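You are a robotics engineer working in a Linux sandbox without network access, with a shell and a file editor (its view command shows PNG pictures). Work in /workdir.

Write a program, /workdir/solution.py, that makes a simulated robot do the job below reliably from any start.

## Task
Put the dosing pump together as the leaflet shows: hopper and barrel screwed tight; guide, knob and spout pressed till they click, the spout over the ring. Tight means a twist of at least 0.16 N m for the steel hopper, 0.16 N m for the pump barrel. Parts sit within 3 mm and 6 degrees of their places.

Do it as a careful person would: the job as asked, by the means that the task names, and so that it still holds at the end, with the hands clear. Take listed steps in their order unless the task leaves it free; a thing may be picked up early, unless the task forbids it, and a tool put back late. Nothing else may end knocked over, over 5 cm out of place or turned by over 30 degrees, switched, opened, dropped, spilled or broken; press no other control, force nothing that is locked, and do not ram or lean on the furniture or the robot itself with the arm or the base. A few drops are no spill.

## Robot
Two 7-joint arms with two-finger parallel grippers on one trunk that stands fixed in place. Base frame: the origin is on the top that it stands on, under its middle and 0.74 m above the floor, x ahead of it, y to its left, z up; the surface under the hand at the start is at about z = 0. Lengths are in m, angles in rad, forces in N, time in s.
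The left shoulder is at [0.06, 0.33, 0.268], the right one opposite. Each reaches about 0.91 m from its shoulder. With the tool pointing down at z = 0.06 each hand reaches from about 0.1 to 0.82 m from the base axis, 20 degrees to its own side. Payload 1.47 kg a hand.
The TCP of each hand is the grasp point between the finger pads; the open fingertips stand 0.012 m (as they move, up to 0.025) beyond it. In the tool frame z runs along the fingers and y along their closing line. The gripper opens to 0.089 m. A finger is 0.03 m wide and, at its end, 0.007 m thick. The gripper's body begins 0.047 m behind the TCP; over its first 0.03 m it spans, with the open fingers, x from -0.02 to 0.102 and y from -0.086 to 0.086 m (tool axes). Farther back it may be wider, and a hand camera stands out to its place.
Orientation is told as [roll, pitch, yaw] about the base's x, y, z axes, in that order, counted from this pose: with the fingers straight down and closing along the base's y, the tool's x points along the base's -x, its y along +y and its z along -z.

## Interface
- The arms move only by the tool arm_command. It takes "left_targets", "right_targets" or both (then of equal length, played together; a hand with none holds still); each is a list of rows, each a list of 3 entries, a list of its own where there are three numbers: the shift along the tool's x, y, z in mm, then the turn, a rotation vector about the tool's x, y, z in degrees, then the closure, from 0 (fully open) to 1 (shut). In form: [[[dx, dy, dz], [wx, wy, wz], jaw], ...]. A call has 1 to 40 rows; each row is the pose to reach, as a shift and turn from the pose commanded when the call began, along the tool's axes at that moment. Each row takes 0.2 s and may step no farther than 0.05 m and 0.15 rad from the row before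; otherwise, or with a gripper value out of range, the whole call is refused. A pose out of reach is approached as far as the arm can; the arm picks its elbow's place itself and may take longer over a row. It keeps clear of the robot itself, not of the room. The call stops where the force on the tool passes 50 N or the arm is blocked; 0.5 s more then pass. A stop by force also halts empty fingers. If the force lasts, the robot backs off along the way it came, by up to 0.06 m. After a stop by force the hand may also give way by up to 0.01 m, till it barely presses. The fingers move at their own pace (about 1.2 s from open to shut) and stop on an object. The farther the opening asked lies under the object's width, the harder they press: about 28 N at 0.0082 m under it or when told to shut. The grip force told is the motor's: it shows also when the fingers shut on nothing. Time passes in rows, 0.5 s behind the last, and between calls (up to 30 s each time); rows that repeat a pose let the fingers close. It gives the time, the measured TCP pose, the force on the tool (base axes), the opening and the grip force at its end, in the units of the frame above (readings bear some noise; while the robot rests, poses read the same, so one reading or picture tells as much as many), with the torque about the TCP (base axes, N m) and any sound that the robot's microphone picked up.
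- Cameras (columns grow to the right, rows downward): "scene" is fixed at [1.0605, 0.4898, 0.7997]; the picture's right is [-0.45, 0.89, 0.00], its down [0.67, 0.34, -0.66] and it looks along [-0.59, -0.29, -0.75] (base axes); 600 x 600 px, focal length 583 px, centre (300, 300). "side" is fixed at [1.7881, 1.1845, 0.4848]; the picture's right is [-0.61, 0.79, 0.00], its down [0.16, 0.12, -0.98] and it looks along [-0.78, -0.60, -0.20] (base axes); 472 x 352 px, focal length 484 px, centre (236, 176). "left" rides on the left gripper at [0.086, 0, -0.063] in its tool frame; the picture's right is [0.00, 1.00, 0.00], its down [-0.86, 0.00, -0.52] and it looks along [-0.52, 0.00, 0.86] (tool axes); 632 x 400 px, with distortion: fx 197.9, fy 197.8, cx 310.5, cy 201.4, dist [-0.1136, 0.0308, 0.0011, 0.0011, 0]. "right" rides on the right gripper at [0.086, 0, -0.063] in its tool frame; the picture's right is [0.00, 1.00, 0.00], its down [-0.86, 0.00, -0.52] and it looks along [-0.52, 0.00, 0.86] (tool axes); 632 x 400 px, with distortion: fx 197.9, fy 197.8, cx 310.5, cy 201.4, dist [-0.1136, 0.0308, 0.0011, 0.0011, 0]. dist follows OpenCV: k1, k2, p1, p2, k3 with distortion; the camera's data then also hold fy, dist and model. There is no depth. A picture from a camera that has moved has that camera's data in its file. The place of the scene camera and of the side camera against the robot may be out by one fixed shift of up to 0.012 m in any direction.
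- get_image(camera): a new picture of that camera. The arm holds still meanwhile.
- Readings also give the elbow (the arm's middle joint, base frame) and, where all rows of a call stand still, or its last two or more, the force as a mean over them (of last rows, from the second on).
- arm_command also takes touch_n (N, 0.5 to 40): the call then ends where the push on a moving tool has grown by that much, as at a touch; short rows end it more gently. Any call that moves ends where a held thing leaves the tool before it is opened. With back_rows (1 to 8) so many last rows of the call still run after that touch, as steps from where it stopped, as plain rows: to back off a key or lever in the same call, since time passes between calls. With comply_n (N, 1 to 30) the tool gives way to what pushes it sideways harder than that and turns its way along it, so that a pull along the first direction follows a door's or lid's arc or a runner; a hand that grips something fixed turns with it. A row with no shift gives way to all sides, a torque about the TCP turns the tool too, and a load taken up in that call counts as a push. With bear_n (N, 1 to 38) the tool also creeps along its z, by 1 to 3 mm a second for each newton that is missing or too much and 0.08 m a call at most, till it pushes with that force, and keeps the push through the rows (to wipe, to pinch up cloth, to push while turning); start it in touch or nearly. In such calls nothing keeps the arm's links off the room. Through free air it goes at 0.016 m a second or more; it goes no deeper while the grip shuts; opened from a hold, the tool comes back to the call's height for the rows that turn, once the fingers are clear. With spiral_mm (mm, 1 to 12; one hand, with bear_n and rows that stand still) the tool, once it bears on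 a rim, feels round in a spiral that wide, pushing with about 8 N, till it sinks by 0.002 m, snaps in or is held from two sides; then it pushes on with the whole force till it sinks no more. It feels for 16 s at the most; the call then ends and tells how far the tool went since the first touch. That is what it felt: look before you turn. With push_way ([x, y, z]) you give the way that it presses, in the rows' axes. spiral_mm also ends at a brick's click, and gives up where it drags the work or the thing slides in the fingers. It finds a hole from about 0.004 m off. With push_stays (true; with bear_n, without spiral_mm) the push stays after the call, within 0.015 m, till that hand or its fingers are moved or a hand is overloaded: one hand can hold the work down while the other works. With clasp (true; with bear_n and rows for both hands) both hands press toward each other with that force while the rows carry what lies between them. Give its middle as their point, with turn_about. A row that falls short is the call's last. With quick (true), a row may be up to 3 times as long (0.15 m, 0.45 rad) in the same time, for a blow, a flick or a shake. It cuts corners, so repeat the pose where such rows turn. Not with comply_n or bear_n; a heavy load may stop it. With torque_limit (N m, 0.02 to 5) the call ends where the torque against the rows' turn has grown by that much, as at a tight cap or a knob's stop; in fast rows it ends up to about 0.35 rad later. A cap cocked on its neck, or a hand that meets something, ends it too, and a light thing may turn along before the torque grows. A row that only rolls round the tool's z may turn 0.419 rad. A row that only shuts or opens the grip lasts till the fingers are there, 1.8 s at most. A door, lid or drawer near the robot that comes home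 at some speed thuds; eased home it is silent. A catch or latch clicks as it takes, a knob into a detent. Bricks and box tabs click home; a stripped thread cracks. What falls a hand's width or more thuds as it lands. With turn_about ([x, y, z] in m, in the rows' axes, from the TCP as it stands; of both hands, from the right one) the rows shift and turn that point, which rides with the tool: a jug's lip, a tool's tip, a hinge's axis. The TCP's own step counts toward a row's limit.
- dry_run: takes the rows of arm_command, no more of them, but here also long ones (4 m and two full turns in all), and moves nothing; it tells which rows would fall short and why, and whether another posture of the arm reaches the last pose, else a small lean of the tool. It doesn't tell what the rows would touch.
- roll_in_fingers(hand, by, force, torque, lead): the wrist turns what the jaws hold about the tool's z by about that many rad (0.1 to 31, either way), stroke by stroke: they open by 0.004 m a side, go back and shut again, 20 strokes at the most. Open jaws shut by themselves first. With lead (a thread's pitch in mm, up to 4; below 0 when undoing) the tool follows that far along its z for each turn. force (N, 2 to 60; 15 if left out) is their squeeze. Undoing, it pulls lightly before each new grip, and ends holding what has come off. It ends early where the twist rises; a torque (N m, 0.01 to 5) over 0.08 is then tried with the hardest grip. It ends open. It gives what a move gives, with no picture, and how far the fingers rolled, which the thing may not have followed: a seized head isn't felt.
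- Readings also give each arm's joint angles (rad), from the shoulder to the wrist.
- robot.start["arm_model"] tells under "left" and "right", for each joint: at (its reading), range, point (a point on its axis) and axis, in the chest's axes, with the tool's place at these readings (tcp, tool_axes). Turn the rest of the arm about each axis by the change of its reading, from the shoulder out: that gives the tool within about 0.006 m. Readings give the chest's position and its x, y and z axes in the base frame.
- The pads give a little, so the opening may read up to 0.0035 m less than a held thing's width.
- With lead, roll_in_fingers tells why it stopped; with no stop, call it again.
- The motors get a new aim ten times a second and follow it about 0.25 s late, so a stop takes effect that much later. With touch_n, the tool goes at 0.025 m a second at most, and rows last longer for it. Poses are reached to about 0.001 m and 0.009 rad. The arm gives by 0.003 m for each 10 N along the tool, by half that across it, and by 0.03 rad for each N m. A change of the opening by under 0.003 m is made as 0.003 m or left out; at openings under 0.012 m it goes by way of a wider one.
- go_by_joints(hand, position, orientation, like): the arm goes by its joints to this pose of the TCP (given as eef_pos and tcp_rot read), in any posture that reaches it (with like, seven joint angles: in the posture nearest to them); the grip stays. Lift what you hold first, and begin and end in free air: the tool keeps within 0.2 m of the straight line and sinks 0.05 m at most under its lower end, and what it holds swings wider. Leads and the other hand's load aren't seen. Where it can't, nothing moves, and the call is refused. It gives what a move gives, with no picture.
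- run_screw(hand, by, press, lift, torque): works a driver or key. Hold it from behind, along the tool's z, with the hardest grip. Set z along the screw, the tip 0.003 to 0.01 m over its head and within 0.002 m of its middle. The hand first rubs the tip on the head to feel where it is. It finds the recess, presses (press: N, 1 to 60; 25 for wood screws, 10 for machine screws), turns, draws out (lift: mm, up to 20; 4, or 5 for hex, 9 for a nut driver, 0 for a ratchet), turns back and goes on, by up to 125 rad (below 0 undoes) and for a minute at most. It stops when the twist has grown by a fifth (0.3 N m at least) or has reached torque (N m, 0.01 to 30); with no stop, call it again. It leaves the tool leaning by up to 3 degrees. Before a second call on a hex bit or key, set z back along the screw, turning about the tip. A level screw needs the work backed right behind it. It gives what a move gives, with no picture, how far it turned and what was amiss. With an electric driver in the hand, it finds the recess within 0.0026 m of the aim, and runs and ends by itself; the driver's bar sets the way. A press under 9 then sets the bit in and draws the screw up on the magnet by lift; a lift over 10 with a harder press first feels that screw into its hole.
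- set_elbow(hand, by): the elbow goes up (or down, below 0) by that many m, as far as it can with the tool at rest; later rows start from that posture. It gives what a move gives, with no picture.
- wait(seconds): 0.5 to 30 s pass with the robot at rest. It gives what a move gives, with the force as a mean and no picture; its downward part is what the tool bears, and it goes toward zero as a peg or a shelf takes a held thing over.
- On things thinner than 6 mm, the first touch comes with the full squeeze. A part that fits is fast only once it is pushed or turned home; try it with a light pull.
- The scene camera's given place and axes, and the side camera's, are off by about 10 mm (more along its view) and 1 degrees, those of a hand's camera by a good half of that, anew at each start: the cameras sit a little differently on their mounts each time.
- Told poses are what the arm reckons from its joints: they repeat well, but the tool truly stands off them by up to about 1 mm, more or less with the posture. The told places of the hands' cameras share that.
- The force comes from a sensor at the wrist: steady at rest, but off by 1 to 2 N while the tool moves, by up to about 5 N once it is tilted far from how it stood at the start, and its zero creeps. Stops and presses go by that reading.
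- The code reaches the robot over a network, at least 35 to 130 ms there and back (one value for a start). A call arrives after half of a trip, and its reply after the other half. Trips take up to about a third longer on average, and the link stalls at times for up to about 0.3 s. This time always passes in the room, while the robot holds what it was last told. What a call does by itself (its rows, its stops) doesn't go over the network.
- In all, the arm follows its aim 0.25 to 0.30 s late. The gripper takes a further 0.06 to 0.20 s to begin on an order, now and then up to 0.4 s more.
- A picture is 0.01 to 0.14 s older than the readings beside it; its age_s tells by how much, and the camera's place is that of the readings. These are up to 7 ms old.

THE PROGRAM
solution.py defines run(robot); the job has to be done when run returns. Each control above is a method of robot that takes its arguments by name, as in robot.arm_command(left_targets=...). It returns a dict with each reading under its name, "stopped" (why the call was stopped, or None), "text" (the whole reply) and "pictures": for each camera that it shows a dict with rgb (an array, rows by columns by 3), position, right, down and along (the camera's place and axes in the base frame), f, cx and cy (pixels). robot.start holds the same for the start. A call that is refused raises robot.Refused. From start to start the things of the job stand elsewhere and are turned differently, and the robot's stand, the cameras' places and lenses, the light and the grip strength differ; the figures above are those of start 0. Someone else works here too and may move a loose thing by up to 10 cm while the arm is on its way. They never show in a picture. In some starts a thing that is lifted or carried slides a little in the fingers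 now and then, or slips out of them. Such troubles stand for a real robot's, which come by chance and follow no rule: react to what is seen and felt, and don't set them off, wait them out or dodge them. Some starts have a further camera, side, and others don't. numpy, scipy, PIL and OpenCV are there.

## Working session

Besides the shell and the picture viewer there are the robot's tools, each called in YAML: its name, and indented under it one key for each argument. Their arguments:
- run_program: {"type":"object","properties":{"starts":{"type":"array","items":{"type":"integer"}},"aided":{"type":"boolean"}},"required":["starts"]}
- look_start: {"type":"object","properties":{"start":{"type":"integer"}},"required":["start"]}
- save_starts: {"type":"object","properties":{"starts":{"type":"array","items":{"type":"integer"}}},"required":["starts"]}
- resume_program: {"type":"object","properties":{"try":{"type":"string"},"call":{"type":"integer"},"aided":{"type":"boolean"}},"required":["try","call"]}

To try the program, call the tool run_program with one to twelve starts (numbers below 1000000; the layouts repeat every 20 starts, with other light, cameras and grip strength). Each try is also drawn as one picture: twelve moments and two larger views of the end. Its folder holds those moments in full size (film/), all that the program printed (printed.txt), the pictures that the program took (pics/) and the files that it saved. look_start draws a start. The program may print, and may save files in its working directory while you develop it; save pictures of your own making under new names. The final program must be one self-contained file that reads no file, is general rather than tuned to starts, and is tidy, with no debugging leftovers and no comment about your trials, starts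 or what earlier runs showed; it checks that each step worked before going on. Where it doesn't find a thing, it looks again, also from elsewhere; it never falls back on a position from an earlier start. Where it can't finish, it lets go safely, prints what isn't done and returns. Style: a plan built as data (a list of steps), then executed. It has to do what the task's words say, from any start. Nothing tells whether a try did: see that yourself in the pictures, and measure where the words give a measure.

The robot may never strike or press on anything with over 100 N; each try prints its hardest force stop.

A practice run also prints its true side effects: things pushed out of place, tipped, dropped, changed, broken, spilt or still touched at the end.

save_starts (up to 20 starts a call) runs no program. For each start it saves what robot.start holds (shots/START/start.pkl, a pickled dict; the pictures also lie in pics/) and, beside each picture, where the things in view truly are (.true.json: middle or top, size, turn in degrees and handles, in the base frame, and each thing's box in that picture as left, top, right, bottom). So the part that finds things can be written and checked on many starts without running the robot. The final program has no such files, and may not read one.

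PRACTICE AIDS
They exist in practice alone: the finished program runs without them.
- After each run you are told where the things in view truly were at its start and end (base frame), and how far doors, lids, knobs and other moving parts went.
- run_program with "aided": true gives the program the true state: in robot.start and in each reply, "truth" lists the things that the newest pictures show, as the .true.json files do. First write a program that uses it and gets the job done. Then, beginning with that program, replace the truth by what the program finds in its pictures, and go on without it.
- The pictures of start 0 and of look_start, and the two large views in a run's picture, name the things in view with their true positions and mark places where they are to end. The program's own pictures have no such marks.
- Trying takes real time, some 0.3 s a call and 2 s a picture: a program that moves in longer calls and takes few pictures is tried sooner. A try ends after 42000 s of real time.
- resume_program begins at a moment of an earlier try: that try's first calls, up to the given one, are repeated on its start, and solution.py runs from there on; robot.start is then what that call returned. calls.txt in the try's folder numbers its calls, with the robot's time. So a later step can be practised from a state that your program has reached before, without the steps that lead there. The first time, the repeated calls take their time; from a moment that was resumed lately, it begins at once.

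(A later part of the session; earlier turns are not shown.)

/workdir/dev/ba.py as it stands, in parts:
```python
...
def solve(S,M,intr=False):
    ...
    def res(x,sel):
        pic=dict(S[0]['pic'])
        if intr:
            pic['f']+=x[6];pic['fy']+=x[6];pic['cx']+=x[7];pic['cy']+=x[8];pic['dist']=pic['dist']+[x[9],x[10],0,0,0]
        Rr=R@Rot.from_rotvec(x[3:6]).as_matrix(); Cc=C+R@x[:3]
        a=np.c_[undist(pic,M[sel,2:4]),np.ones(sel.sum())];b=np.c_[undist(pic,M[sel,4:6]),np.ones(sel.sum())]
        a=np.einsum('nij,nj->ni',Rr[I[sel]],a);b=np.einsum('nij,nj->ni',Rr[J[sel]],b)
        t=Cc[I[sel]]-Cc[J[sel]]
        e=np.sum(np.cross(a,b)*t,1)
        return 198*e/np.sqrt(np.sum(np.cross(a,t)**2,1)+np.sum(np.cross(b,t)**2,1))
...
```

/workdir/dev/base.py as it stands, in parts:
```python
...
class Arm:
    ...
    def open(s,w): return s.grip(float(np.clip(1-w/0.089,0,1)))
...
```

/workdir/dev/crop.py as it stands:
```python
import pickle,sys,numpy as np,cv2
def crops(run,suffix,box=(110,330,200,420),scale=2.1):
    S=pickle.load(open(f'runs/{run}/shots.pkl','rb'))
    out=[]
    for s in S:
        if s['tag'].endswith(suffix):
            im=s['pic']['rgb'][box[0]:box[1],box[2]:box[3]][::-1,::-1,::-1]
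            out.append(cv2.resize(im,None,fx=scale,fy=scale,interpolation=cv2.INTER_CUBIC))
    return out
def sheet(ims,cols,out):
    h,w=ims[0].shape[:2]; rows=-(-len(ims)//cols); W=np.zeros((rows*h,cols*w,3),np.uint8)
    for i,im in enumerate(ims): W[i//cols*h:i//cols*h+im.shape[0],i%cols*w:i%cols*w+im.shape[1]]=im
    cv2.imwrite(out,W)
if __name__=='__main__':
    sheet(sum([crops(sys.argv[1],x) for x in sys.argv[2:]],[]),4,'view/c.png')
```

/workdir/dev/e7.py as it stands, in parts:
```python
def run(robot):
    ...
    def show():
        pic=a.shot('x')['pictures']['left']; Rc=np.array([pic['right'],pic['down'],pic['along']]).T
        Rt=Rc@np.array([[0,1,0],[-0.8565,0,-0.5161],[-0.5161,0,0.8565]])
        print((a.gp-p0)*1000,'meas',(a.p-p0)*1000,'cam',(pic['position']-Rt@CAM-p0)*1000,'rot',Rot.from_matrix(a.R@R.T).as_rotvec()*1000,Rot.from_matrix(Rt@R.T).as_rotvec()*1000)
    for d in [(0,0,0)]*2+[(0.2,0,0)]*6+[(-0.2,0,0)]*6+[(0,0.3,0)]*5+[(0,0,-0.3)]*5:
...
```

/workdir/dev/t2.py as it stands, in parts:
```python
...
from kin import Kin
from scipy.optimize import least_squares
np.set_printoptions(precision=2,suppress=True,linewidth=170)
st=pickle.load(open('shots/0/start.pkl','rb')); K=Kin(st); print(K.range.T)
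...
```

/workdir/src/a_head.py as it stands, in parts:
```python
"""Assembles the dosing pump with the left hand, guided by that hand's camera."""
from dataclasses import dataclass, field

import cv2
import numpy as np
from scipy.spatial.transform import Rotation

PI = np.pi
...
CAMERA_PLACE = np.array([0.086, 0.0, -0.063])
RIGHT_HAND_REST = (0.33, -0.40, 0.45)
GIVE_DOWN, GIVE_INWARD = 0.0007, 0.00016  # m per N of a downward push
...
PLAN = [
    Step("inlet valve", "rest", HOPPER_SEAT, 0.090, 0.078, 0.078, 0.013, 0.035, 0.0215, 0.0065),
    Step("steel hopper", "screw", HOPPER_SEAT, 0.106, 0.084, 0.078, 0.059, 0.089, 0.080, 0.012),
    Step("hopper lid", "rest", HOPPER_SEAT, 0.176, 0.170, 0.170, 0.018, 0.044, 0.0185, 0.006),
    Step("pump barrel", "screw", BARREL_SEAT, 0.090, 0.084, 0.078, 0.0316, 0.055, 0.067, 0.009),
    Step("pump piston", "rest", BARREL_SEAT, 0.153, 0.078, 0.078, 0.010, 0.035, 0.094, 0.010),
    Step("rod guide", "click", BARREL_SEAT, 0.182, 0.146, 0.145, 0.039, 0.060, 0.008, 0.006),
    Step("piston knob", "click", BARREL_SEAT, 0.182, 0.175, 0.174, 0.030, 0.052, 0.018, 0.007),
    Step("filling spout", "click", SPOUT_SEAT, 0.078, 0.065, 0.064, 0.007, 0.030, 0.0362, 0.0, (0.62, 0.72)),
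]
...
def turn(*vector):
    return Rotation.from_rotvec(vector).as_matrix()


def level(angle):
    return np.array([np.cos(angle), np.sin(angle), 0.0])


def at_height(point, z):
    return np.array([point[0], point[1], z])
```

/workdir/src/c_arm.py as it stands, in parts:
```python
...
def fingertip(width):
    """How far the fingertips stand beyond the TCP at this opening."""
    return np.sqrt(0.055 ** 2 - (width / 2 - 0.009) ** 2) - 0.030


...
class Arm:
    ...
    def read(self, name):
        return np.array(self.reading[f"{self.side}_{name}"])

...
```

```bash
cd /workdir
cat > src/b_sight.py <<'E'
# Shapes: the lines along which a picture of a thing shows edges. Their measures are in mm.

def unit(vectors):
    return vectors / np.linalg.norm(vectors, axis=-1, keepdims=True)


def path(corners, radius=0.0, spacing=2.0):
    """Samples along a polyline: point, tangent, radius. With a radius, the two flanks of a rod."""
    corners = np.array(corners, float)
    run = np.append(0, np.cumsum(np.linalg.norm(np.diff(corners, axis=0), axis=1)))
    count = int(np.ceil(run[-1] / spacing))
    at = (np.arange(count) + 0.5) * run[-1] / count
    points = np.stack([np.interp(at, run, column) for column in corners.T], axis=1)
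    tangents = unit(np.diff(corners, axis=0))[np.searchsorted(run, at) - 1]
    return np.vstack([np.c_[points, tangents, np.full(count, flank)] for flank in {-radius, radius}])


def circle(radius, z, x=0.0, y=0.0):
    count = int(np.clip(2 * PI * radius / 1.5, 24, 72))
    angles = np.arange(count) * 2 * PI / count
    cos, sin, zero = np.cos(angles), np.sin(angles), np.zeros(count)
    return np.c_[x + radius * cos, y + radius * sin, zero + z, -sin, cos, zero, zero]


def wall(radius, low, high, x=0.0, y=0.0):
    return path([(x, y, low), (x, y, high)], radius)


def drum(radius, low, high, x=0.0, y=0.0):
    return np.vstack([circle(radius, low, x, y), wall(radius, low, high, x, y), circle(radius, high, x, y)])


def oblong(left, right, front, back, z, corner=1.0):
    sides = [[(left + corner, y, z), (right - corner, y, z)] for y in (front, back)]
    sides += [[(x, front + corner, z), (x, back - corner, z)] for x in (left, right)]
    return np.vstack([path(side, spacing=3.0) for side in sides])


@dataclass
class Shape:
    lines: list        # of samples
    drums: list        # the solid, as upright cylinders (radius, low, high, x, y) ...
    boxes: tuple = ()  # ... and boxes (left, right, front, back, high)
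    paint: str = ""    # the colour that it shows ...
    painted: tuple = (0, 0)  # ... on a circle (radius, z)

    def __post_init__(self):
        samples = np.vstack(self.lines)
        self.points, self.tangents, self.radii = samples[:, :3] / 1000, samples[:, 3:6], samples[:, 6:] / 1000
        self.spots = circle(*self.painted)[::4, :3] / 1000
        self.drums = [(*cylinder, 0, 0)[:5] for cylinder in self.drums]

    def holds(self, points):
        x, y, z = np.moveaxis(1000 * points, -1, 0)
        inside = np.zeros(x.shape, bool)
        for radius, low, high, at_x, at_y in self.drums:
            inside |= (np.hypot(x - at_x, y - at_y) < radius - 0.2) & (z > low) & (z < high - 0.2)
        for left, right, front, back, high in self.boxes:
            inside |= (x > left + 0.2) & (x < right - 0.2) & (y > front + 0.2) & (y < back - 0.2) & (z < high - 0.2)
        return inside

    def outline(self, eye):
        """The edge points that are seen from a place in the shape's frame, and their tangents."""
        across = eye - self.points
        across -= self.tangents * np.sum(across * self.tangents, axis=1, keepdims=True)
        ratio = np.clip(self.radii / np.linalg.norm(across, axis=1, keepdims=True), -1, 1)
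        across = unit(across)
        points = self.points + self.radii * (ratio * across + np.sqrt(1 - ratio ** 2) * np.cross(self.tangents, across))
        probes = points[:, None] + unit(eye - points)[:, None] * np.geomspace(0.001, 0.13, 18)[:, None]
        seen = ~self.holds(probes).any(axis=1)
        self.seen = seen
        return points[seen], self.tangents[seen]


SPOUT_TUBE = [(0, 0, 35), (0, 0, 44), (2.3, 0, 49.2), (8, 0, 51.5), (44, 0, 51.5), (49.7, 0, 49.2), (52, 0, 44), (52, 0, 21)]
SHAPES = {
    "base": Shape(
        [oblong(-100, 100, -55, 55, 5, 9), oblong(-88, 88, -4, 44, 78), circle(5.3, 78, 66, 20),
         drum(14, 78, 90, -62, 20), circle(10, 90, -62, 20), drum(16.5, 78, 90, 8, 20), circle(13, 90, 8, 20)],
        [(14, 78, 90, -62, 20), (16.5, 78, 90, 8, 20)], [(-88, 88, -4, 44, 78)]),
    "boss": Shape([drum(16.5, 78, 90), circle(13, 90)], [(16.5, 78, 90)], paint="pale", painted=(21, 78)),
    "inlet valve": Shape([circle(9, 0), wall(9, 0, 10), circle(9, 10), wall(6.5, 10, 28), circle(6.5, 28)],
                         [(9, 0, 10), (6.5, 10, 28)], paint="pale", painted=(3, 28)),
    "steel hopper": Shape([circle(29.5, 98), circle(27.5, 98), wall(29.5, 51, 98)],
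                          [(29.5, 51, 98), (20, 0, 51)], paint="dark", painted=(15, 98)),
    "hopper lid": Shape([circle(30.5, 5), circle(30.5, 9), wall(9, 9, 28), circle(9, 28)],
                        [(30.5, 0, 9), (9, 9, 28)], paint="blue", painted=(22, 9)),
    "pump barrel": Shape([circle(22, 18), circle(13, 18), wall(15.8, 18, 75), circle(15.8, 75)],
                         [(22, 0, 18)], paint="pale", painted=(19, 18)),
    "pump piston": Shape([circle(16.5, 12), circle(12.5, 12), wall(5, 12, 104), circle(5, 104)],
                         [(16.5, 0, 12), (5, 12, 104)], paint="pale", painted=(10, 12)),
    "rod guide": Shape([circle(19.5, 0), wall(19.5, 0, 15), circle(19.5, 15), circle(5.5, 15)],
                       [(19.5, 0, 15)], paint="blue", painted=(13, 15)),
    "piston knob": Shape([circle(15, 11), wall(15, 11, 24), circle(15, 24)],
                         [(10, 0, 11), (15, 11, 24)], paint="dark", painted=(8, 24)),
    "filling spout": Shape([path(SPOUT_TUBE, 3.5), drum(9.5, 14.5, 34.5), oblong(-20, 20, -20, 20, 14.5)],
                           [(9.5, 14.5, 34.5)], paint="pale", painted=(15, 14.5)),
}


# Pictures

def ramp(values, low, high):
    return np.clip((values - low) / (high - low), 0, 1)


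class View:
    """A picture of the hand camera, prepared for finding edges and colours in it."""

    def __init__(self, picture):
        self.rgb = picture["rgb"]
        self.place = np.array(picture["position"], float)
        self.axes = np.array([picture["right"], picture["down"], picture["along"]], float).T
        self.lens = np.array([[picture["f"], 0, picture["cx"]], [0, picture["fy"], picture["cy"]], [0, 0, 1]])
        self.distortion = np.array(picture["dist"], float)
        self.clear = np.pad(np.ones(np.subtract(self.rgb.shape[:2], 8), np.uint8), 4)

        fine = cv2.resize(self.rgb.astype(np.float32) / 255, None, fx=2, fy=2, interpolation=cv2.INTER_CUBIC)
        fine = cv2.GaussianBlur(fine, (0, 0), 1.0)
        slope = cv2.Sobel(fine, -1, 1, 0, scale=0.25) + 1j * cv2.Sobel(fine, -1, 0, 1, scale=0.25)
        light = cv2.GaussianBlur(fine.mean(axis=2), (0, 0), 6) + 0.15
        edges = (slope ** 2).mean(axis=2) / light ** 2  # doubled angles: dark to bright counts like bright to dark
        self.edges = np.dstack([edges.real, edges.imag]).astype(np.float32)
        rough = cv2.resize(self.edges / (np.abs(edges) + 0.05 ** 2)[..., None], None, fx=0.5, fy=0.5, interpolation=cv2.INTER_AREA)
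        self.rough = cv2.GaussianBlur(rough, (0, 0), 0.7).view(np.complex64)[..., 0]

        red, green, blue = np.moveaxis(cv2.GaussianBlur(self.rgb.astype(np.float32), (0, 0), 1.0) + 10, -1, 0)
        hue = np.maximum(green / red, blue / red)
        self.paints = {"blue": ramp(blue / green, 1.15, 1.4), "pale": ramp(hue, 1.3, 1.15) * ramp(green, 50, 80),
                       "dark": ramp(green, 150, 100) * ramp(hue, 1.4, 1.2)}

    def camera(self, mount):
        """The camera's place and axes, given how it sits off its told place: a shift and a turn."""
        return self.place + self.axes @ mount[:3], self.axes @ turn(*mount[3:])

    def pixels(self, points, mount):
        """Where points show, as column + 1j * row."""
        place, axes = self.camera(mount)
        local = (points - place) @ axes
        flat = (local[..., 0] + 1j * local[..., 1]) / np.maximum(local[..., 2], 1e-4)
        k1, k2, p1, p2, _ = self.distortion
        square = flat.real ** 2 + flat.imag ** 2
        flat = flat * (1 + square * (k1 + k2 * square) + 2 * (p2 * flat.real + p1 * flat.imag)) + (p2 + 1j * p1) * square
        return flat.real * self.lens[0, 0] + self.lens[0, 2] + 1j * (flat.imag * self.lens[1, 1] + self.lens[1, 2])

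    def cells(self, pixels):
        rows, columns = self.clear.shape
        return np.clip(pixels.imag + 0.5, 0, rows - 1).astype(int), np.clip(pixels.real + 0.5, 0, columns - 1).astype(int)

    def cover(self, points, mount):
        """Leaves out the part of the picture that a convex thing hides."""
        pixels = self.pixels(points, mount).ravel()
        hull = cv2.convexHull(np.clip(np.c_[pixels.real, pixels.imag], -3000, 3000).round().astype(np.int32))
        cv2.fillConvexPoly(self.clear, hull, 0)
        cv2.polylines(self.clear, [hull], True, 0, 5)

    def outline(self, shape, place, mount):
        """A shape's visible edge points in its own frame, their pixels and the normals there."""
        points, tangents = shape.outline(place.local(self.camera(mount)[0]))
        pixels = self.pixels(place.world(points), mount)
        ahead = self.pixels(place.world(points + 1e-4 * tangents), mount) - pixels
        return points, pixels, 1j * ahead / np.maximum(np.abs(ahead), 1e-9)

    def nearest_edges(self, pixels, normals, reach):
        """How far along each normal the likeliest edge lies, and how clear it is."""
        steps = np.arange(-np.ceil(2 * reach) - 1, np.ceil(2 * reach) + 2) / 2
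        at = (2 * (pixels[:, None] + normals[:, None] * steps) + 0.5 + 0.5j).astype(np.complex64)
        edges = cv2.remap(self.edges, at.real.copy(), at.imag.copy(), cv2.INTER_LINEAR).view(np.complex64)[..., 0]
        strength = np.sqrt(np.maximum((edges * normals[:, None].conj() ** 2).real, 0))
        before, here, after = strength[:, :-2], strength[:, 1:-1], strength[:, 2:]
        peaks = (here > before) & (here >= after)
        best = np.arange(len(pixels)), np.argmax(peaks * here * np.exp(-2 * (steps[1:-1] / reach) ** 2), axis=1)
        between = (after - before)[best] / np.maximum(2 * here - before - after, 1e-6)[best]
        clearness = peaks[best] * here[best] ** 2 / (here[best] ** 2 + 0.04 ** 2)
        return steps[1:-1][best[1]] + np.clip(between, -1, 1) / 4, clearness


@dataclass(frozen=True)
class Place:
    """Where a thing stands: the middle of its foot, its heading and how it leans (a rotation vector)."""
    foot: np.ndarray
    yaw: float = 0.0
    lean: tuple = (0.0, 0.0)

    @cached_property
    def axes(self):
        return turn(*self.lean, 0) @ turn(0, 0, self.yaw)

    def world(self, points):
        return self.foot + points @ self.axes.T

    def local(self, points):
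        return (points - self.foot) @ self.axes

    def moved(self, x=0.0, y=0.0, yaw=0.0, z=0.0, *lean):
        return Place(self.foot + [x, y, z], self.yaw + yaw, tuple(np.add(self.lean, lean or 0)))


def adjust(sightings, spread, reaches=(4, 3, 2.5, 2, 1.5, 1.5, 1.5)):
    """Fits parameters, zero at first and about as large as spread, so that outlines fall on edges.

    sightings(parameters) lists (view, shape, place, mount). Gives the parameters, the share of the
    outlines that lies on edges, and the covariance of the parameters."""
    spread = np.array(spread)
    x = np.zeros(len(spread))
    for reach in reaches:
        nudged = [sightings(spread * (x + 0.01 * step)) for step in np.eye(len(x))]
        slopes, offsets, clearness = [np.zeros((0, len(x)))], [[]], [[]]
        for index, (view, shape, place, mount) in enumerate(sightings(spread * x)):
            points, pixels, normals = view.outline(shape, place, mount)
            seen = view.clear[view.cells(pixels)] > 0
            if seen.sum() > 5:
                points, pixels, normals = points[seen], pixels[seen], normals[seen]
                moved = np.array([view.pixels(other[index][2].world(points), other[index][3]) for other in nudged])
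                slopes.append(100 * ((moved - pixels) * normals.conj()).real.T)
                for found, values in zip((offsets, clearness), view.nearest_edges(pixels, normals, reach)):
                    found.append(values)
        slopes, offsets, clearness = (np.concatenate(values) for values in (slopes, offsets, clearness))
        step = np.zeros(len(x))
        for _ in range(4):
            weights = clearness / (1 + ((offsets - slopes @ step) / (0.4 * reach)) ** 2)
            information = slopes.T @ (slopes * weights[:, None]) + np.eye(len(x))
            step = np.linalg.solve(information, slopes.T @ (weights * offsets) - x)
        x += step
    share = np.sum(clearness * np.exp(-0.5 * (offsets / 0.7) ** 2)) / (len(offsets) + 10)
    return spread * x, share, np.linalg.inv(information) * np.outer(spread, spread)


def mount_from_features(views):
    """How the camera sits on the hand, from features of the room that two pictures share."""
    sift = cv2.SIFT_create(contrastThreshold=0.015)
    rays, looks = [], []
    for view in views:
        mask = cv2.erode(view.clear, np.ones((15, 15), np.uint8))
        points, look = sift.detectAndCompute(cv2.cvtColor(view.rgb, cv2.COLOR_RGB2GRAY), mask)
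        pixels = np.array([point.pt for point in points]).reshape(-1, 1, 2) - 0.25
        flat = cv2.undistortPointsIter(pixels, view.lens, view.distortion, None, None, (3, 50, 1e-9))[:, 0]
        rays.append(np.c_[flat, np.ones(len(flat))])
        looks.append(look)
    pairs = [(i, j, rays[i][first.queryIdx], rays[j][first.trainIdx])
             for i in range(len(views)) for j in range(i) if np.linalg.norm(views[i].place - views[j].place) > 0.03
             for first, second in cv2.BFMatcher().knnMatch(looks[i], looks[j], k=2)
             if first.distance < 0.7 * second.distance]
    one, other, one_ray, other_ray = map(np.array, zip(*pairs))

    def misses(mount):
        places, axes = map(np.array, zip(*(view.camera(mount) for view in views)))
        a, b = np.einsum("nij,nj->ni", axes[one], one_ray), np.einsum("nij,nj->ni", axes[other], other_ray)
        between = places[one] - places[other]
        scale = np.hypot(np.linalg.norm(np.cross(a, between), axis=1), np.linalg.norm(np.cross(b, between), axis=1))
        return views[0].lens[0, 0] * np.sum(np.cross(a, b) * between, axis=1) / scale

    mount = np.zeros(6)
    for limit in (12, 5, 2, 1):
        good = np.abs(misses(mount)) < limit
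        mount = least_squares(lambda m: np.append(misses(m)[good], 0.1 * m / MOUNT_SPREAD), mount, loss="cauchy",
                              f_scale=limit / 3, x_scale=MOUNT_SPREAD).x
    mount_from_features.n = good.sum()
    return mount


E
python3 - <<'E'
p='/workdir/src/a_head.py'; s=open(p).read()
s=s.replace("from dataclasses import dataclass, field\n","from dataclasses import dataclass\nfrom functools import cached_property\n").replace("from scipy.spatial","from scipy.optimize import least_squares\nfrom scipy.spatial")
s=s.replace("RIGHT_HAND_REST =","MOUNT_SPREAD = np.array([0.004, 0.004, 0.008, 0.012, 0.012, 0.012])  # how far the camera may sit off its told place\nRIGHT_HAND_REST =")
open(p,'w').write(s)
E
cat > dev/vl.py <<'E'
import pickle,glob,sys,time,os
exec(''.join(open(f'/workdir/src/{n}.py').read() for n in ('a_head','c_arm','b_sight')),globals())
np.set_printoptions(precision=2,suppress=True,linewidth=190)
def cover_hand(v,p,R,w,mount):
    tip=fingertip(w)
    for side in (-1,1):
        h=w/2
        for part in ([(h,tip),(h+.008,tip),(h+.013,tip-.03),(h,tip-.035)],[(h,tip-.03),(h+.013,tip-.025),(h+.038,tip-.04),(h+.045,tip-.06),(.07,-.05),(h,-.05)]):
            v.cover(p+np.array([(x,side*y,z) for y,z in part for x in (-.016,.016)])@R.T,mount)
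    v.cover(p+np.array([(x,y,z) for x in (-.02,.025) for y in (-.09,.09) for z in (-.04,-.06)])@R.T,mount)
def load(run,pred=lambda t:True,mount=np.zeros(6)):
    out=[]
    for s in pickle.load(open(f'/workdir/runs/{run}/shots.pkl','rb')):
        if pred(s['tag']):
            v=View(s['pic']); v.s=s; v.tag=s['tag']; v.T={t['name']:t for t in s['truth']}
            cover_hand(v,s['p'],s['R'],s['w'],mount); out.append(v)
    return out
def true(t):
    c=np.array(t['centre']); y=np.radians(t['yaw'])
    if t['name']=='filling spout': y-=PI/2; c=c-0.023*level(y); return Place(at_height(c,t['foot_top_z'][0]+.0005),y)
    return Place(at_height(c,t['foot_top_z'][0]),y)
def alltruth(V):
    T={}
    for v in V: T.update(v.T)
    T['base']=T['dosing pump base']; return T
def draw(v,items,mount,k=4,box=None):
    im=cv2.resize(v.rgb,None,fx=k,fy=k,interpolation=cv2.INTER_CUBIC)[...,::-1].copy()
    m=cv2.resize(v.clear,None,fx=k,fy=k,interpolation=cv2.INTER_NEAREST)==0; im[m]=im[m]//2+np.array([0,0,60],np.uint8)
    P=[]
    for shape,place in items:
        _,px,n=v.outline(shape,place,mount); P+=list(px)
        for p in px: cv2.circle(im,(int(((p.real+.5)*k-.5)*16),int(((p.imag+.5)*k-.5)*16)),10,(0,0,255),-1,cv2.LINE_AA,4)
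    if box:
        c=np.mean(P); x=int(np.clip(c.real*k-box/2,0,im.shape[1]-box)); y=int(np.clip(c.imag*k-box/2,0,im.shape[0]-box)); im=im[y:y+box,x:x+box]
    return im[::-1,::-1]
def sheet(ims,cols,out='/workdir/view/c.png'):
    h,w=ims[0].shape[:2]; rows=-(-len(ims)//cols); W=np.zeros((rows*h,cols*w,3),np.uint8)
    for i,im in enumerate(ims): W[i//cols*h:i//cols*h+im.shape[0],i%cols*w:i%cols*w+im.shape[1]]=im
    cv2.imwrite(out,W)
RUNS=[f.split('/')[-2] for f in sorted(glob.glob('/workdir/runs/01[3-9]*/shots.pkl'))]
E
cat > dev/v2.py <<'E'
exec(open('/workdir/dev/vl.py').read())
out={}
for run in RUNS:
    t0=time.time(); V=load(run,lambda t:t=='survey'); m=mount_from_features(V); t1=time.time()
    T=alltruth(V); names=[n for n in SHAPES if n in T]; P=[true(T[n]) for n in names]
    def sight(x): return [(v,SHAPES[n],p.moved(*x[6+3*i:9+3*i]),m+x[:6]) for i,(n,p) in enumerate(zip(names,P)) for v in V if np.linalg.norm(v.place-p.foot)<.42]
    x,sh,C=adjust(sight,list(MOUNT_SPREAD/4)+[.003,.003,.03]*len(names))
    print(run[4:],mount_from_features.n,m*1000,x[:6]*1000,'%.2f'%sh,'%.1fs %.1fs'%(t1-t0,time.time()-t1)); print('     ',(x[6:].reshape(-1,3)[:,:2]*1000).round(1).ravel())
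    out[run]=m+x[:6]
pickle.dump(out,open('/workdir/dev/mounts.pkl','wb'))
E
python3 dev/v2.py
```

```text
start0 589 [-2.42 -2.13 -2.49 -1.77  3.61 -3.01] [-0.02 -0.33 -0.79 -1.57  0.26  0.01] 0.60 1.8s 1.1s
      [-0.5  0.6  0.1  1.1  0.3  0.8  0.5  1.3 -1.   0.2 -0.1  0.4 -0.3  0.6  0.4  0.3  0.2  0.5]
start1 572 [ 2.51 -5.33  6.89  7.45 -2.62 -5.32] [-0.2  -0.37  0.05 -0.02  0.27  0.53] 0.53 1.5s 1.2s
      [-0.8 -0.4 -0.8  0.7 -0.4  0.5  0.3  0.3 -0.8 -0.6 -0.7 -0.3 -0.5 -0.1 -0.4 -0.1 -0.4 -0.2]
start8 524 [-1.05  3.82  4.53 -2.15  7.25  4.75] [-0.06 -0.88  0.02 -1.39  0.15  0.19] 0.58 1.6s 1.1s
      [-0.4  0.9  0.3  0.9  0.1  0.6  0.1  1.1 -1.4 -0.3 -0.3 -0.  -0.1  0.3  1.4 -0.1  0.7  0.5]
start5 619 [ 4.26  3.7   3.31 -3.18 -0.48 -6.41] [ 0.17 -0.93  0.11 -0.07 -0.42  1.76] 0.51 1.4s 1.1s
      [ 0.6 -0.7 -0.6 -0.2  0.2 -0.6  0.4 -0.1  0.2 -1.3 -0.  -1.   0.1 -0.9  0.3 -0.9  0.2 -0.6]
start2 731 [ 0.31  1.29  5.93  5.18  5.82 -6.99] [-0.07 -0.91  0.45 -1.16  0.04  1.76] 0.56 1.5s 1.2s
      [ 0.1  0.   0.4  0.3  0.4  0.5  0.8  0.9 -0.2 -0.3 -0.1 -0.1  0.1  0.2  0.7  0.  -0.4  0.3]
start3 525 [  0.63  -2.03   7.13 -11.64  -1.58  -0.14] [ 0.44  3.01 -7.32  0.55 -0.9  -2.61] 0.54 1.6s 1.2s
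      [-0.8 -1.5 -1.5 -1.2 -1.  -0.9 -1.3 -1.  -2.8 -1.5 -1.6 -1.3 -1.4 -1.1 -0.1 -1.3 -1.6 -1.1]
start6 606 [ -3.64   2.09 -12.94  -1.72  11.72  -2.53] [ 0.07 -0.32 -2.99 -3.65  0.34  0.19] 0.57 1.5s 1.2s
      [ 0.4 -0.6 -0.4 -0.3  0.6 -0.1  0.4 -0.  -0.7 -0.8 -0.9 -0.7  0.2 -0.8  0.6 -0.6 -0.6  0.1]
start7 725 [-2.49  1.23 -7.58  1.92  6.07 -0.19] [ 0.71  0.1  -6.25 -5.69 -1.39 -0.66] 0.54 1.6s 1.1s
      [-1.9 -0.5 -1.7 -0.9 -1.4 -0.2 -1.9 -0.3 -3.  -1.3 -2.3 -0.9 -2.6 -0.9 -0.9 -1.3 -1.9 -0.7]
start1 585 [ 2.2  -5.28  7.2   7.85 -1.87 -5.59] [ 0.1  -0.35 -0.27 -0.14 -0.38  0.85] 0.53 1.5s 1.3s
      [-0.8 -0.4 -0.7  0.8 -0.2  0.3  0.3  0.3 -0.9 -0.6 -0.9 -0.3 -0.6 -0.1 -0.3 -0.1 -0.8 -0.1]
start10 790 [  2.16  -3.95 -15.64   0.16  -1.51  -0.15] [-0.23  0.59 -2.46  0.51  0.9  -0.79] 0.55 1.7s 1.1s
      [ 0.2  0.4 -0.6 -0.5  0.2  0.2  0.2  0.4 -0.6 -0.1 -0.6  0.1 -0.1  0.   0.8 -0.2 -0.1 -0.6]
start11 573 [ 2.57  2.58  6.74  5.21 -2.05 -5.68] [-0.24 -1.44  0.87 -2.05 -0.64  1.5 ] 0.55 1.6s 1.1s
      [-0.  -0.3  0.1 -0.7  0.6 -0.3  0.5 -0.1  0.  -0.4 -0.1 -0.4  0.5 -0.3  1.7 -1.   1.  -0.2]
start12 425 [-0.41  5.01 -2.44 -6.87 -5.05 -1.1 ] [ 0.28 -0.65 -0.28 -1.04 -1.34  0.64] 0.59 1.5s 1.1s
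      [-0.1 -0.4 -0.4 -0.9 -0.2 -0.2  1.4  0.4 -0.6 -0.5 -0.6 -0.5 -0.1 -0.3  0.7 -0.5 -0.1 -0.1]
start13 676 [ 3.12  3.5   5.38 -5.34  8.08 -6.08] [ 0.18 -0.88  0.61 -1.2  -0.07 -0.03] 0.56 1.6s 1.1s
      [ 0.  -0.  -0.3 -0.2  0.4  0.2  0.8  0.4 -0.7 -0.5 -0.7 -0.4  0.4 -0.1  0.4 -0.8  0.1 -0.6]
start14 868 [  3.73  -1.24 -14.12  -3.13   0.24   2.11] [-0.   -0.96  0.83 -0.14 -0.82  0.38] 0.54 1.5s 1.1s
      [ 0.9 -0.6  1.  -0.   0.4  0.5  1.8  0.8  0.2 -0.9  0.8 -0.4  0.9 -0.3  0.9 -0.6  1.3 -0.6]
start15 652 [-6.98  0.75  3.01  0.85 -4.82  7.49] [-0.21 -0.47 -0.27 -0.53  0.66  0.42] 0.59 1.7s 1.1s
      [ 0.1  0.9  0.3  1.2  0.9  1.2  1.4  1.6 -0.6  0.   0.2  0.2  0.   0.6  0.8  0.4 -0.4  0.6]
start16 655 [-0.03  1.46 -7.55  6.24 -1.58  1.66] [ 0.3  -1.37  0.42 -1.29 -1.31  1.48] 0.61 1.6s 1.1s
      [ 0.   1.  -0.7  1.6  0.2  2.1  0.3  3.3 -0.7  0.3 -0.   0.6 -0.2  0.8  0.5  0.6 -0.2  0.8]
start17 595 [  2.05   7.41  -0.45 -10.35 -13.78  -4.43] [ 0.13  0.85 -2.39  0.87  0.11 -0.38] 0.51 1.6s 1.1s
      [ 0.4 -0.1  0.2 -0.2  0.6  0.   0.6  0.7 -0.1 -0.2 -0.1  0.1  0.4  0.3  0.7  0.4 -0.3  0.6]
start18 550 [-0.96  5.57 -6.41  1.26 -8.13 -8.51] [-0.08 -0.57  0.38 -0.54 -0.05  1.02] 0.49 1.6s 1.2s
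      [ 0.2 -0.1 -0.1  1.   1.3  1.1  0.9  1.2  0.3 -1.4  0.2 -0.6  0.  -0.5  0.1 -0.6  0.9 -1.2]
start19 510 [ 0.14 -0.91 -1.43 -5.79 -8.07  4.05] [-0.11 -1.29  0.83 -1.56 -0.19  0.45] 0.61 1.5s 1.1s
      [-0.5 -0.   0.3 -0.4 -0.   0.4  0.4  0.5 -0.7 -0.2 -0.3  0.  -0.1  0.1  0.6 -0.2 -0.   0.1]
start6 616 [ -3.53   2.58 -14.43  -2.49  12.    -3.15] [-0.21 -0.86 -1.56 -3.15  0.76  0.58] 0.58 1.5s 1.2s
      [ 0.4 -0.7 -0.5 -0.2  0.6 -0.1  0.3 -0.  -0.7 -0.8 -0.9 -0.6  0.1 -0.8  0.7 -0.7  0.4  0.1]
```

```bash
cd /workdir; cat > dev/v3.py <<'E'
exec(open('/workdir/dev/vl.py').read())
M=pickle.load(open('dev/mounts.pkl','rb')); run=sys.argv[1]; m=M[run]
V=load(run,mount=m); ims=[]
for v in V:
    if v.tag.endswith('near'):
        n=v.tag[:-5]; p=true(v.T[n]); x,sh,C=adjust(lambda x:[(v,SHAPES[n],p.moved(*x),m)],[.003,.003,.03]); print(n,x*1000,sh)
        ims.append(draw(v,[(SHAPES[n],p.moved(*x))],m,5,480))
sheet(ims,4,'view/c.png'); a=cv2.imread('view/c.png')
ims=[]
for v in [V[6],V[12]]:
    p=true(v.T['dosing pump base']); x,sh,C=adjust(lambda x:[(v,SHAPES['base'],p.moved(*x),m)],[.003,.003,.03]); print(x*1000,sh)
    ims.append(draw(v,[(SHAPES['base'],p.moved(*x))],m,4,960)[100:860])
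cv2.imwrite('view/c.png',np.vstack([a,np.hstack(ims)]))
E
python3 dev/v3.py 016_start19
```

```text
inlet valve [-0.49 -0.44  0.01] 0.44900795889537587
steel hopper [-0.46  0.2   0.  ] 0.7601553425613738
hopper lid [-1.02 -0.1   0.04] 0.5683942746353493
pump barrel [-0.41  0.36 -0.03] 0.5617827572678056
pump piston [-1.13  0.61  0.02] 0.6201527207150836
rod guide [-0.01  0.05 -0.  ] 0.8144492196565345
piston knob [ 1.59 -0.17  0.05] 0.45057444313363254
filling spout [0.11 1.4  5.02] 0.4058938923216957
[-0.47  0.31 -6.61] 0.5717108270862465
[-0.41  0.3  -3.91] 0.46742111019679417
```

View /workdir/view/c.png

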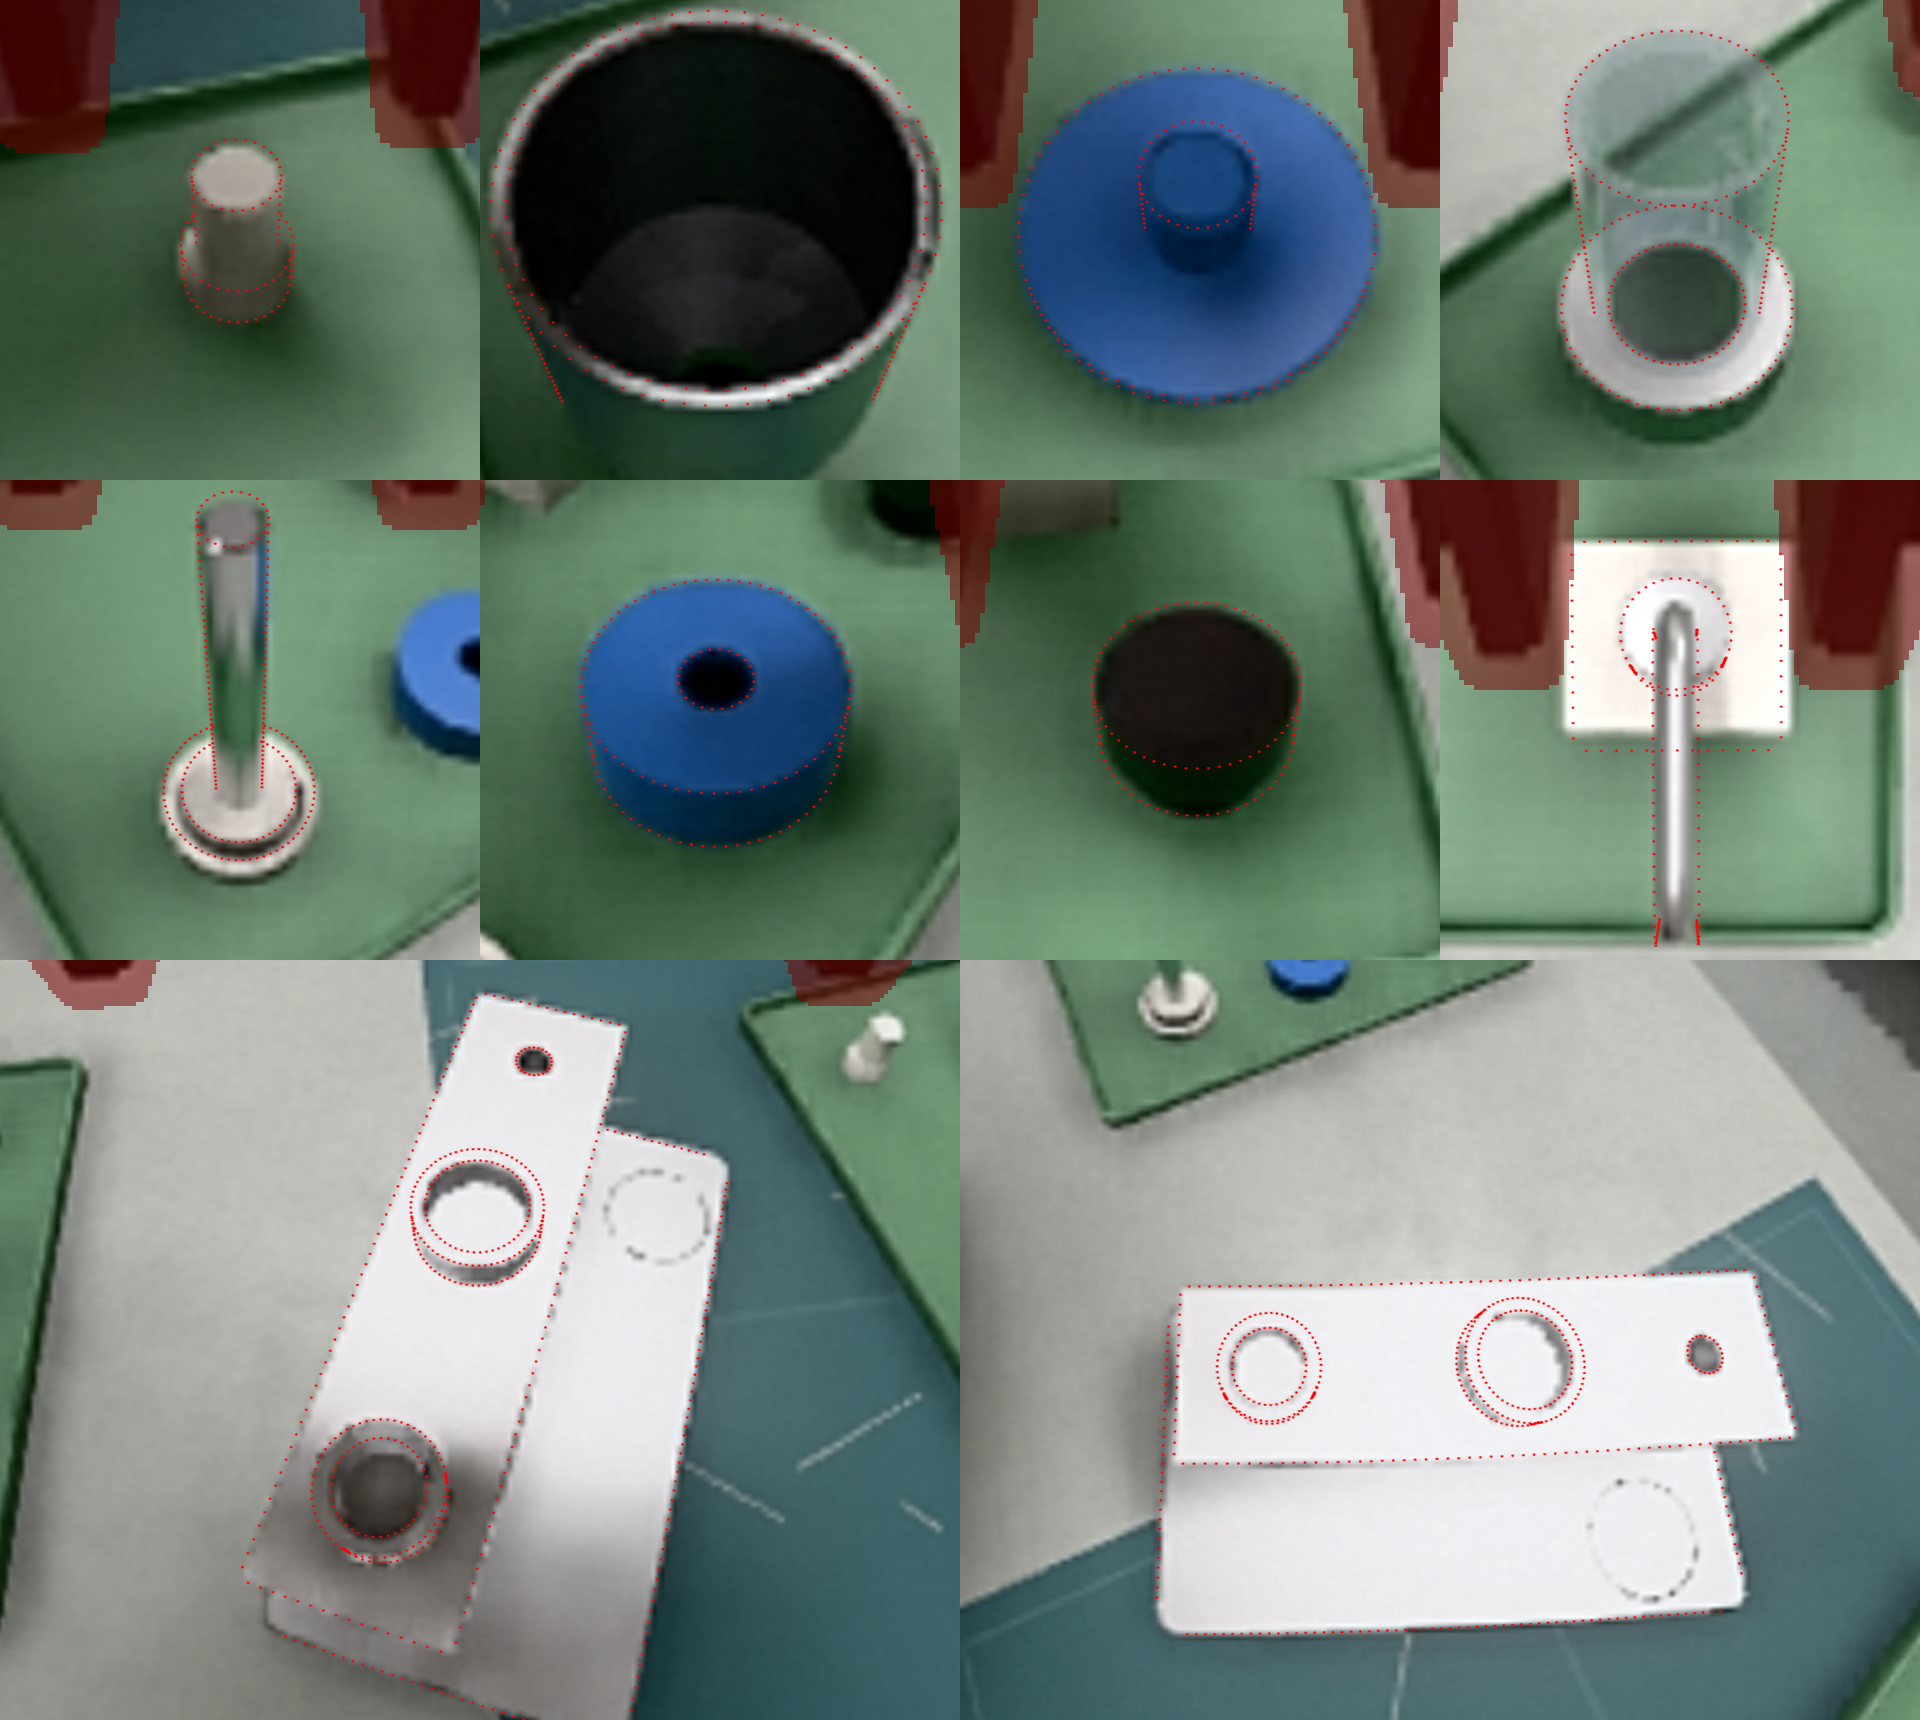

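```bash
cd /workdir; cat > dev/v4.py <<'E'
exec(open('/workdir/dev/vl.py').read())
M=pickle.load(open('dev/mounts.pkl','rb'))
PAN={'inlet valve':(12,-2,31),'steel hopper':(33,85,102),'hopper lid':(33,-2,31),'pump barrel':(25,-2,24),'pump barrel ':(20,66,80),'pump piston':(20,-2,20),'pump piston ':(10,96,108),'rod guide':(23,-2,18),'piston knob':(18,-2,27),'filling spout':(12,10,40),'b1':(20,70,94),'b2':(20,70,94),'b3':(9,70,82)}
OFF={'b1':(-62,20),'b2':(8,20),'b3':(66,20)}
acc={k:0 for k in PAN}; cnt={k:0 for k in PAN}
ang=np.arange(40)*2*PI/40
for run in RUNS[::2]:
    m=M[run]; V=load(run,lambda t:t=='survey' or t.endswith(('above','near')) or t in('inlet valve aside',),m); T=alltruth(V[:9])
    for k,(rm,z0,z1) in PAN.items():
        n='base' if k in OFF else k.strip()
        W=[v for v in V if (v.tag=='survey' or v.tag.startswith(n) or n=='base' and v.tag.startswith('inlet'))]
        p=true(T[n]); W=[v for v in W if np.linalg.norm(v.place-p.foot)<.36 and (n=='base' or n in v.T and np.linalg.norm(true(v.T[n]).foot-p.foot)<.002)]
        x,sh,C=adjust(lambda x:[(v,SHAPES[n],p.moved(*x),m) for v in W],[.003,.003,.03]); p=p.moved(*x)
        r,z=np.meshgrid(np.arange(2,rm,.25),np.arange(z1,z0,-.25)); ox,oy=OFF.get(k,(0,0))
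        P=np.stack([ox+r[...,None]*np.cos(ang),oy+r[...,None]*np.sin(ang),z[...,None]+0*ang],-1)/1000; Tn=np.stack([-np.sin(ang),np.cos(ang),0*ang],-1)
        for v in W:
            px=v.pixels(p.world(P),m); nn=1j*(v.pixels(p.world(P+1e-4*Tn),m)-px); nn/=np.abs(nn)+1e-12
            at=(2*px+.5+.5j).astype('c8').reshape(-1,40); e=cv2.remap(v.edges,at.real.copy(),at.imag.copy(),1).view('c8')[...,0].reshape(px.shape)
            s=np.sqrt(np.maximum((e*nn.conj()**2).real,0)); ok=v.clear[v.cells(px)]; w=(.2/np.linalg.norm(v.place-p.foot))**2
            acc[k]=acc[k]+w*(np.sqrt(s)*ok).sum(-1); cnt[k]=cnt[k]+w*ok.sum(-1)
from scipy.ndimage import maximum_filter
ims=[]
for k,(rm,z0,z1) in PAN.items():
    a=acc[k]/cnt[k]; pk=np.argwhere((a==maximum_filter(a,7))&(a>.6*a.max()))
    print(k,[(2+j*.25,z1-i*.25,round(float(a[i,j]),2)) for i,j in sorted(pk.tolist(),key=lambda t:-a[t[0],t[1]])[:7]])
    im=cv2.applyColorMap(cv2.resize((255*(a/a.max())**2).astype('u1'),None,fx=3,fy=3),cv2.COLORMAP_INFERNO); W=np.zeros((410,380,3),'u1'); W[:im.shape[0],:im.shape[1]]=im
    for r in range(5,rm,5): cv2.putText(W,str(r),((r-2)*12-4,10),0,.4,(0,255,0))
    for z in range(z0//5*5+5,z1,5): cv2.putText(W,str(z),(0,(z1-z)*12+4),0,.4,(0,255,0))
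    cv2.putText(W,k,(200,400),0,.6,(255,255,255)); ims.append(W)
sheet(ims,5)
E
python3 dev/v4.py
```

```text
inlet valve [(6.5, 27.75, 0.4), (9.25, 3.25, 0.28)]
steel hopper [(27.0, 97.75, 0.63), (29.5, 98.5, 0.47)]
hopper lid [(30.0, 10.5, 0.32), (6.75, 28.5, 0.28), (8.0, 8.25, 0.23), (9.0, 26.75, 0.23), (9.75, 12.25, 0.22)]
pump barrel [(12.5, 18.75, 0.49), (22.25, 18.5, 0.45)]
pump barrel  [(16.0, 75.0, 0.21), (9.25, 66.25, 0.19), (16.75, 68.25, 0.19), (12.5, 74.25, 0.18), (14.5, 77.5, 0.18), (14.5, 71.5, 0.17), (10.25, 77.5, 0.15)]
pump piston [(17.25, 7.75, 0.43), (14.5, 10.0, 0.32), (13.75, 16.25, 0.31), (14.75, 1.75, 0.29), (12.0, 11.75, 0.29), (12.5, 4.75, 0.28)]
pump piston  [(5.0, 103.25, 0.28), (3.5, 104.5, 0.23), (5.25, 96.25, 0.22), (3.75, 97.75, 0.19)]
rod guide [(5.25, 15.0, 0.54), (19.5, 15.0, 0.35)]
piston knob [(14.75, 21.25, 0.43), (12.0, 24.75, 0.39), (15.5, 14.0, 0.36), (13.5, 6.75, 0.35)]
filling spout [(3.5, 37.75, 0.26), (3.75, 24.0, 0.21), (4.25, 10.25, 0.18), (9.5, 32.75, 0.17), (9.25, 34.5, 0.17)]
b1 [(10.5, 89.75, 0.35), (12.25, 75.0, 0.26), (8.75, 81.25, 0.24), (14.75, 80.5, 0.24)]
b2 [(14.25, 87.5, 0.31), (13.75, 89.5, 0.31), (15.0, 75.0, 0.26), (17.0, 80.5, 0.25), (11.75, 81.0, 0.25)]
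b3 [(5.0, 77.75, 0.45)]
```

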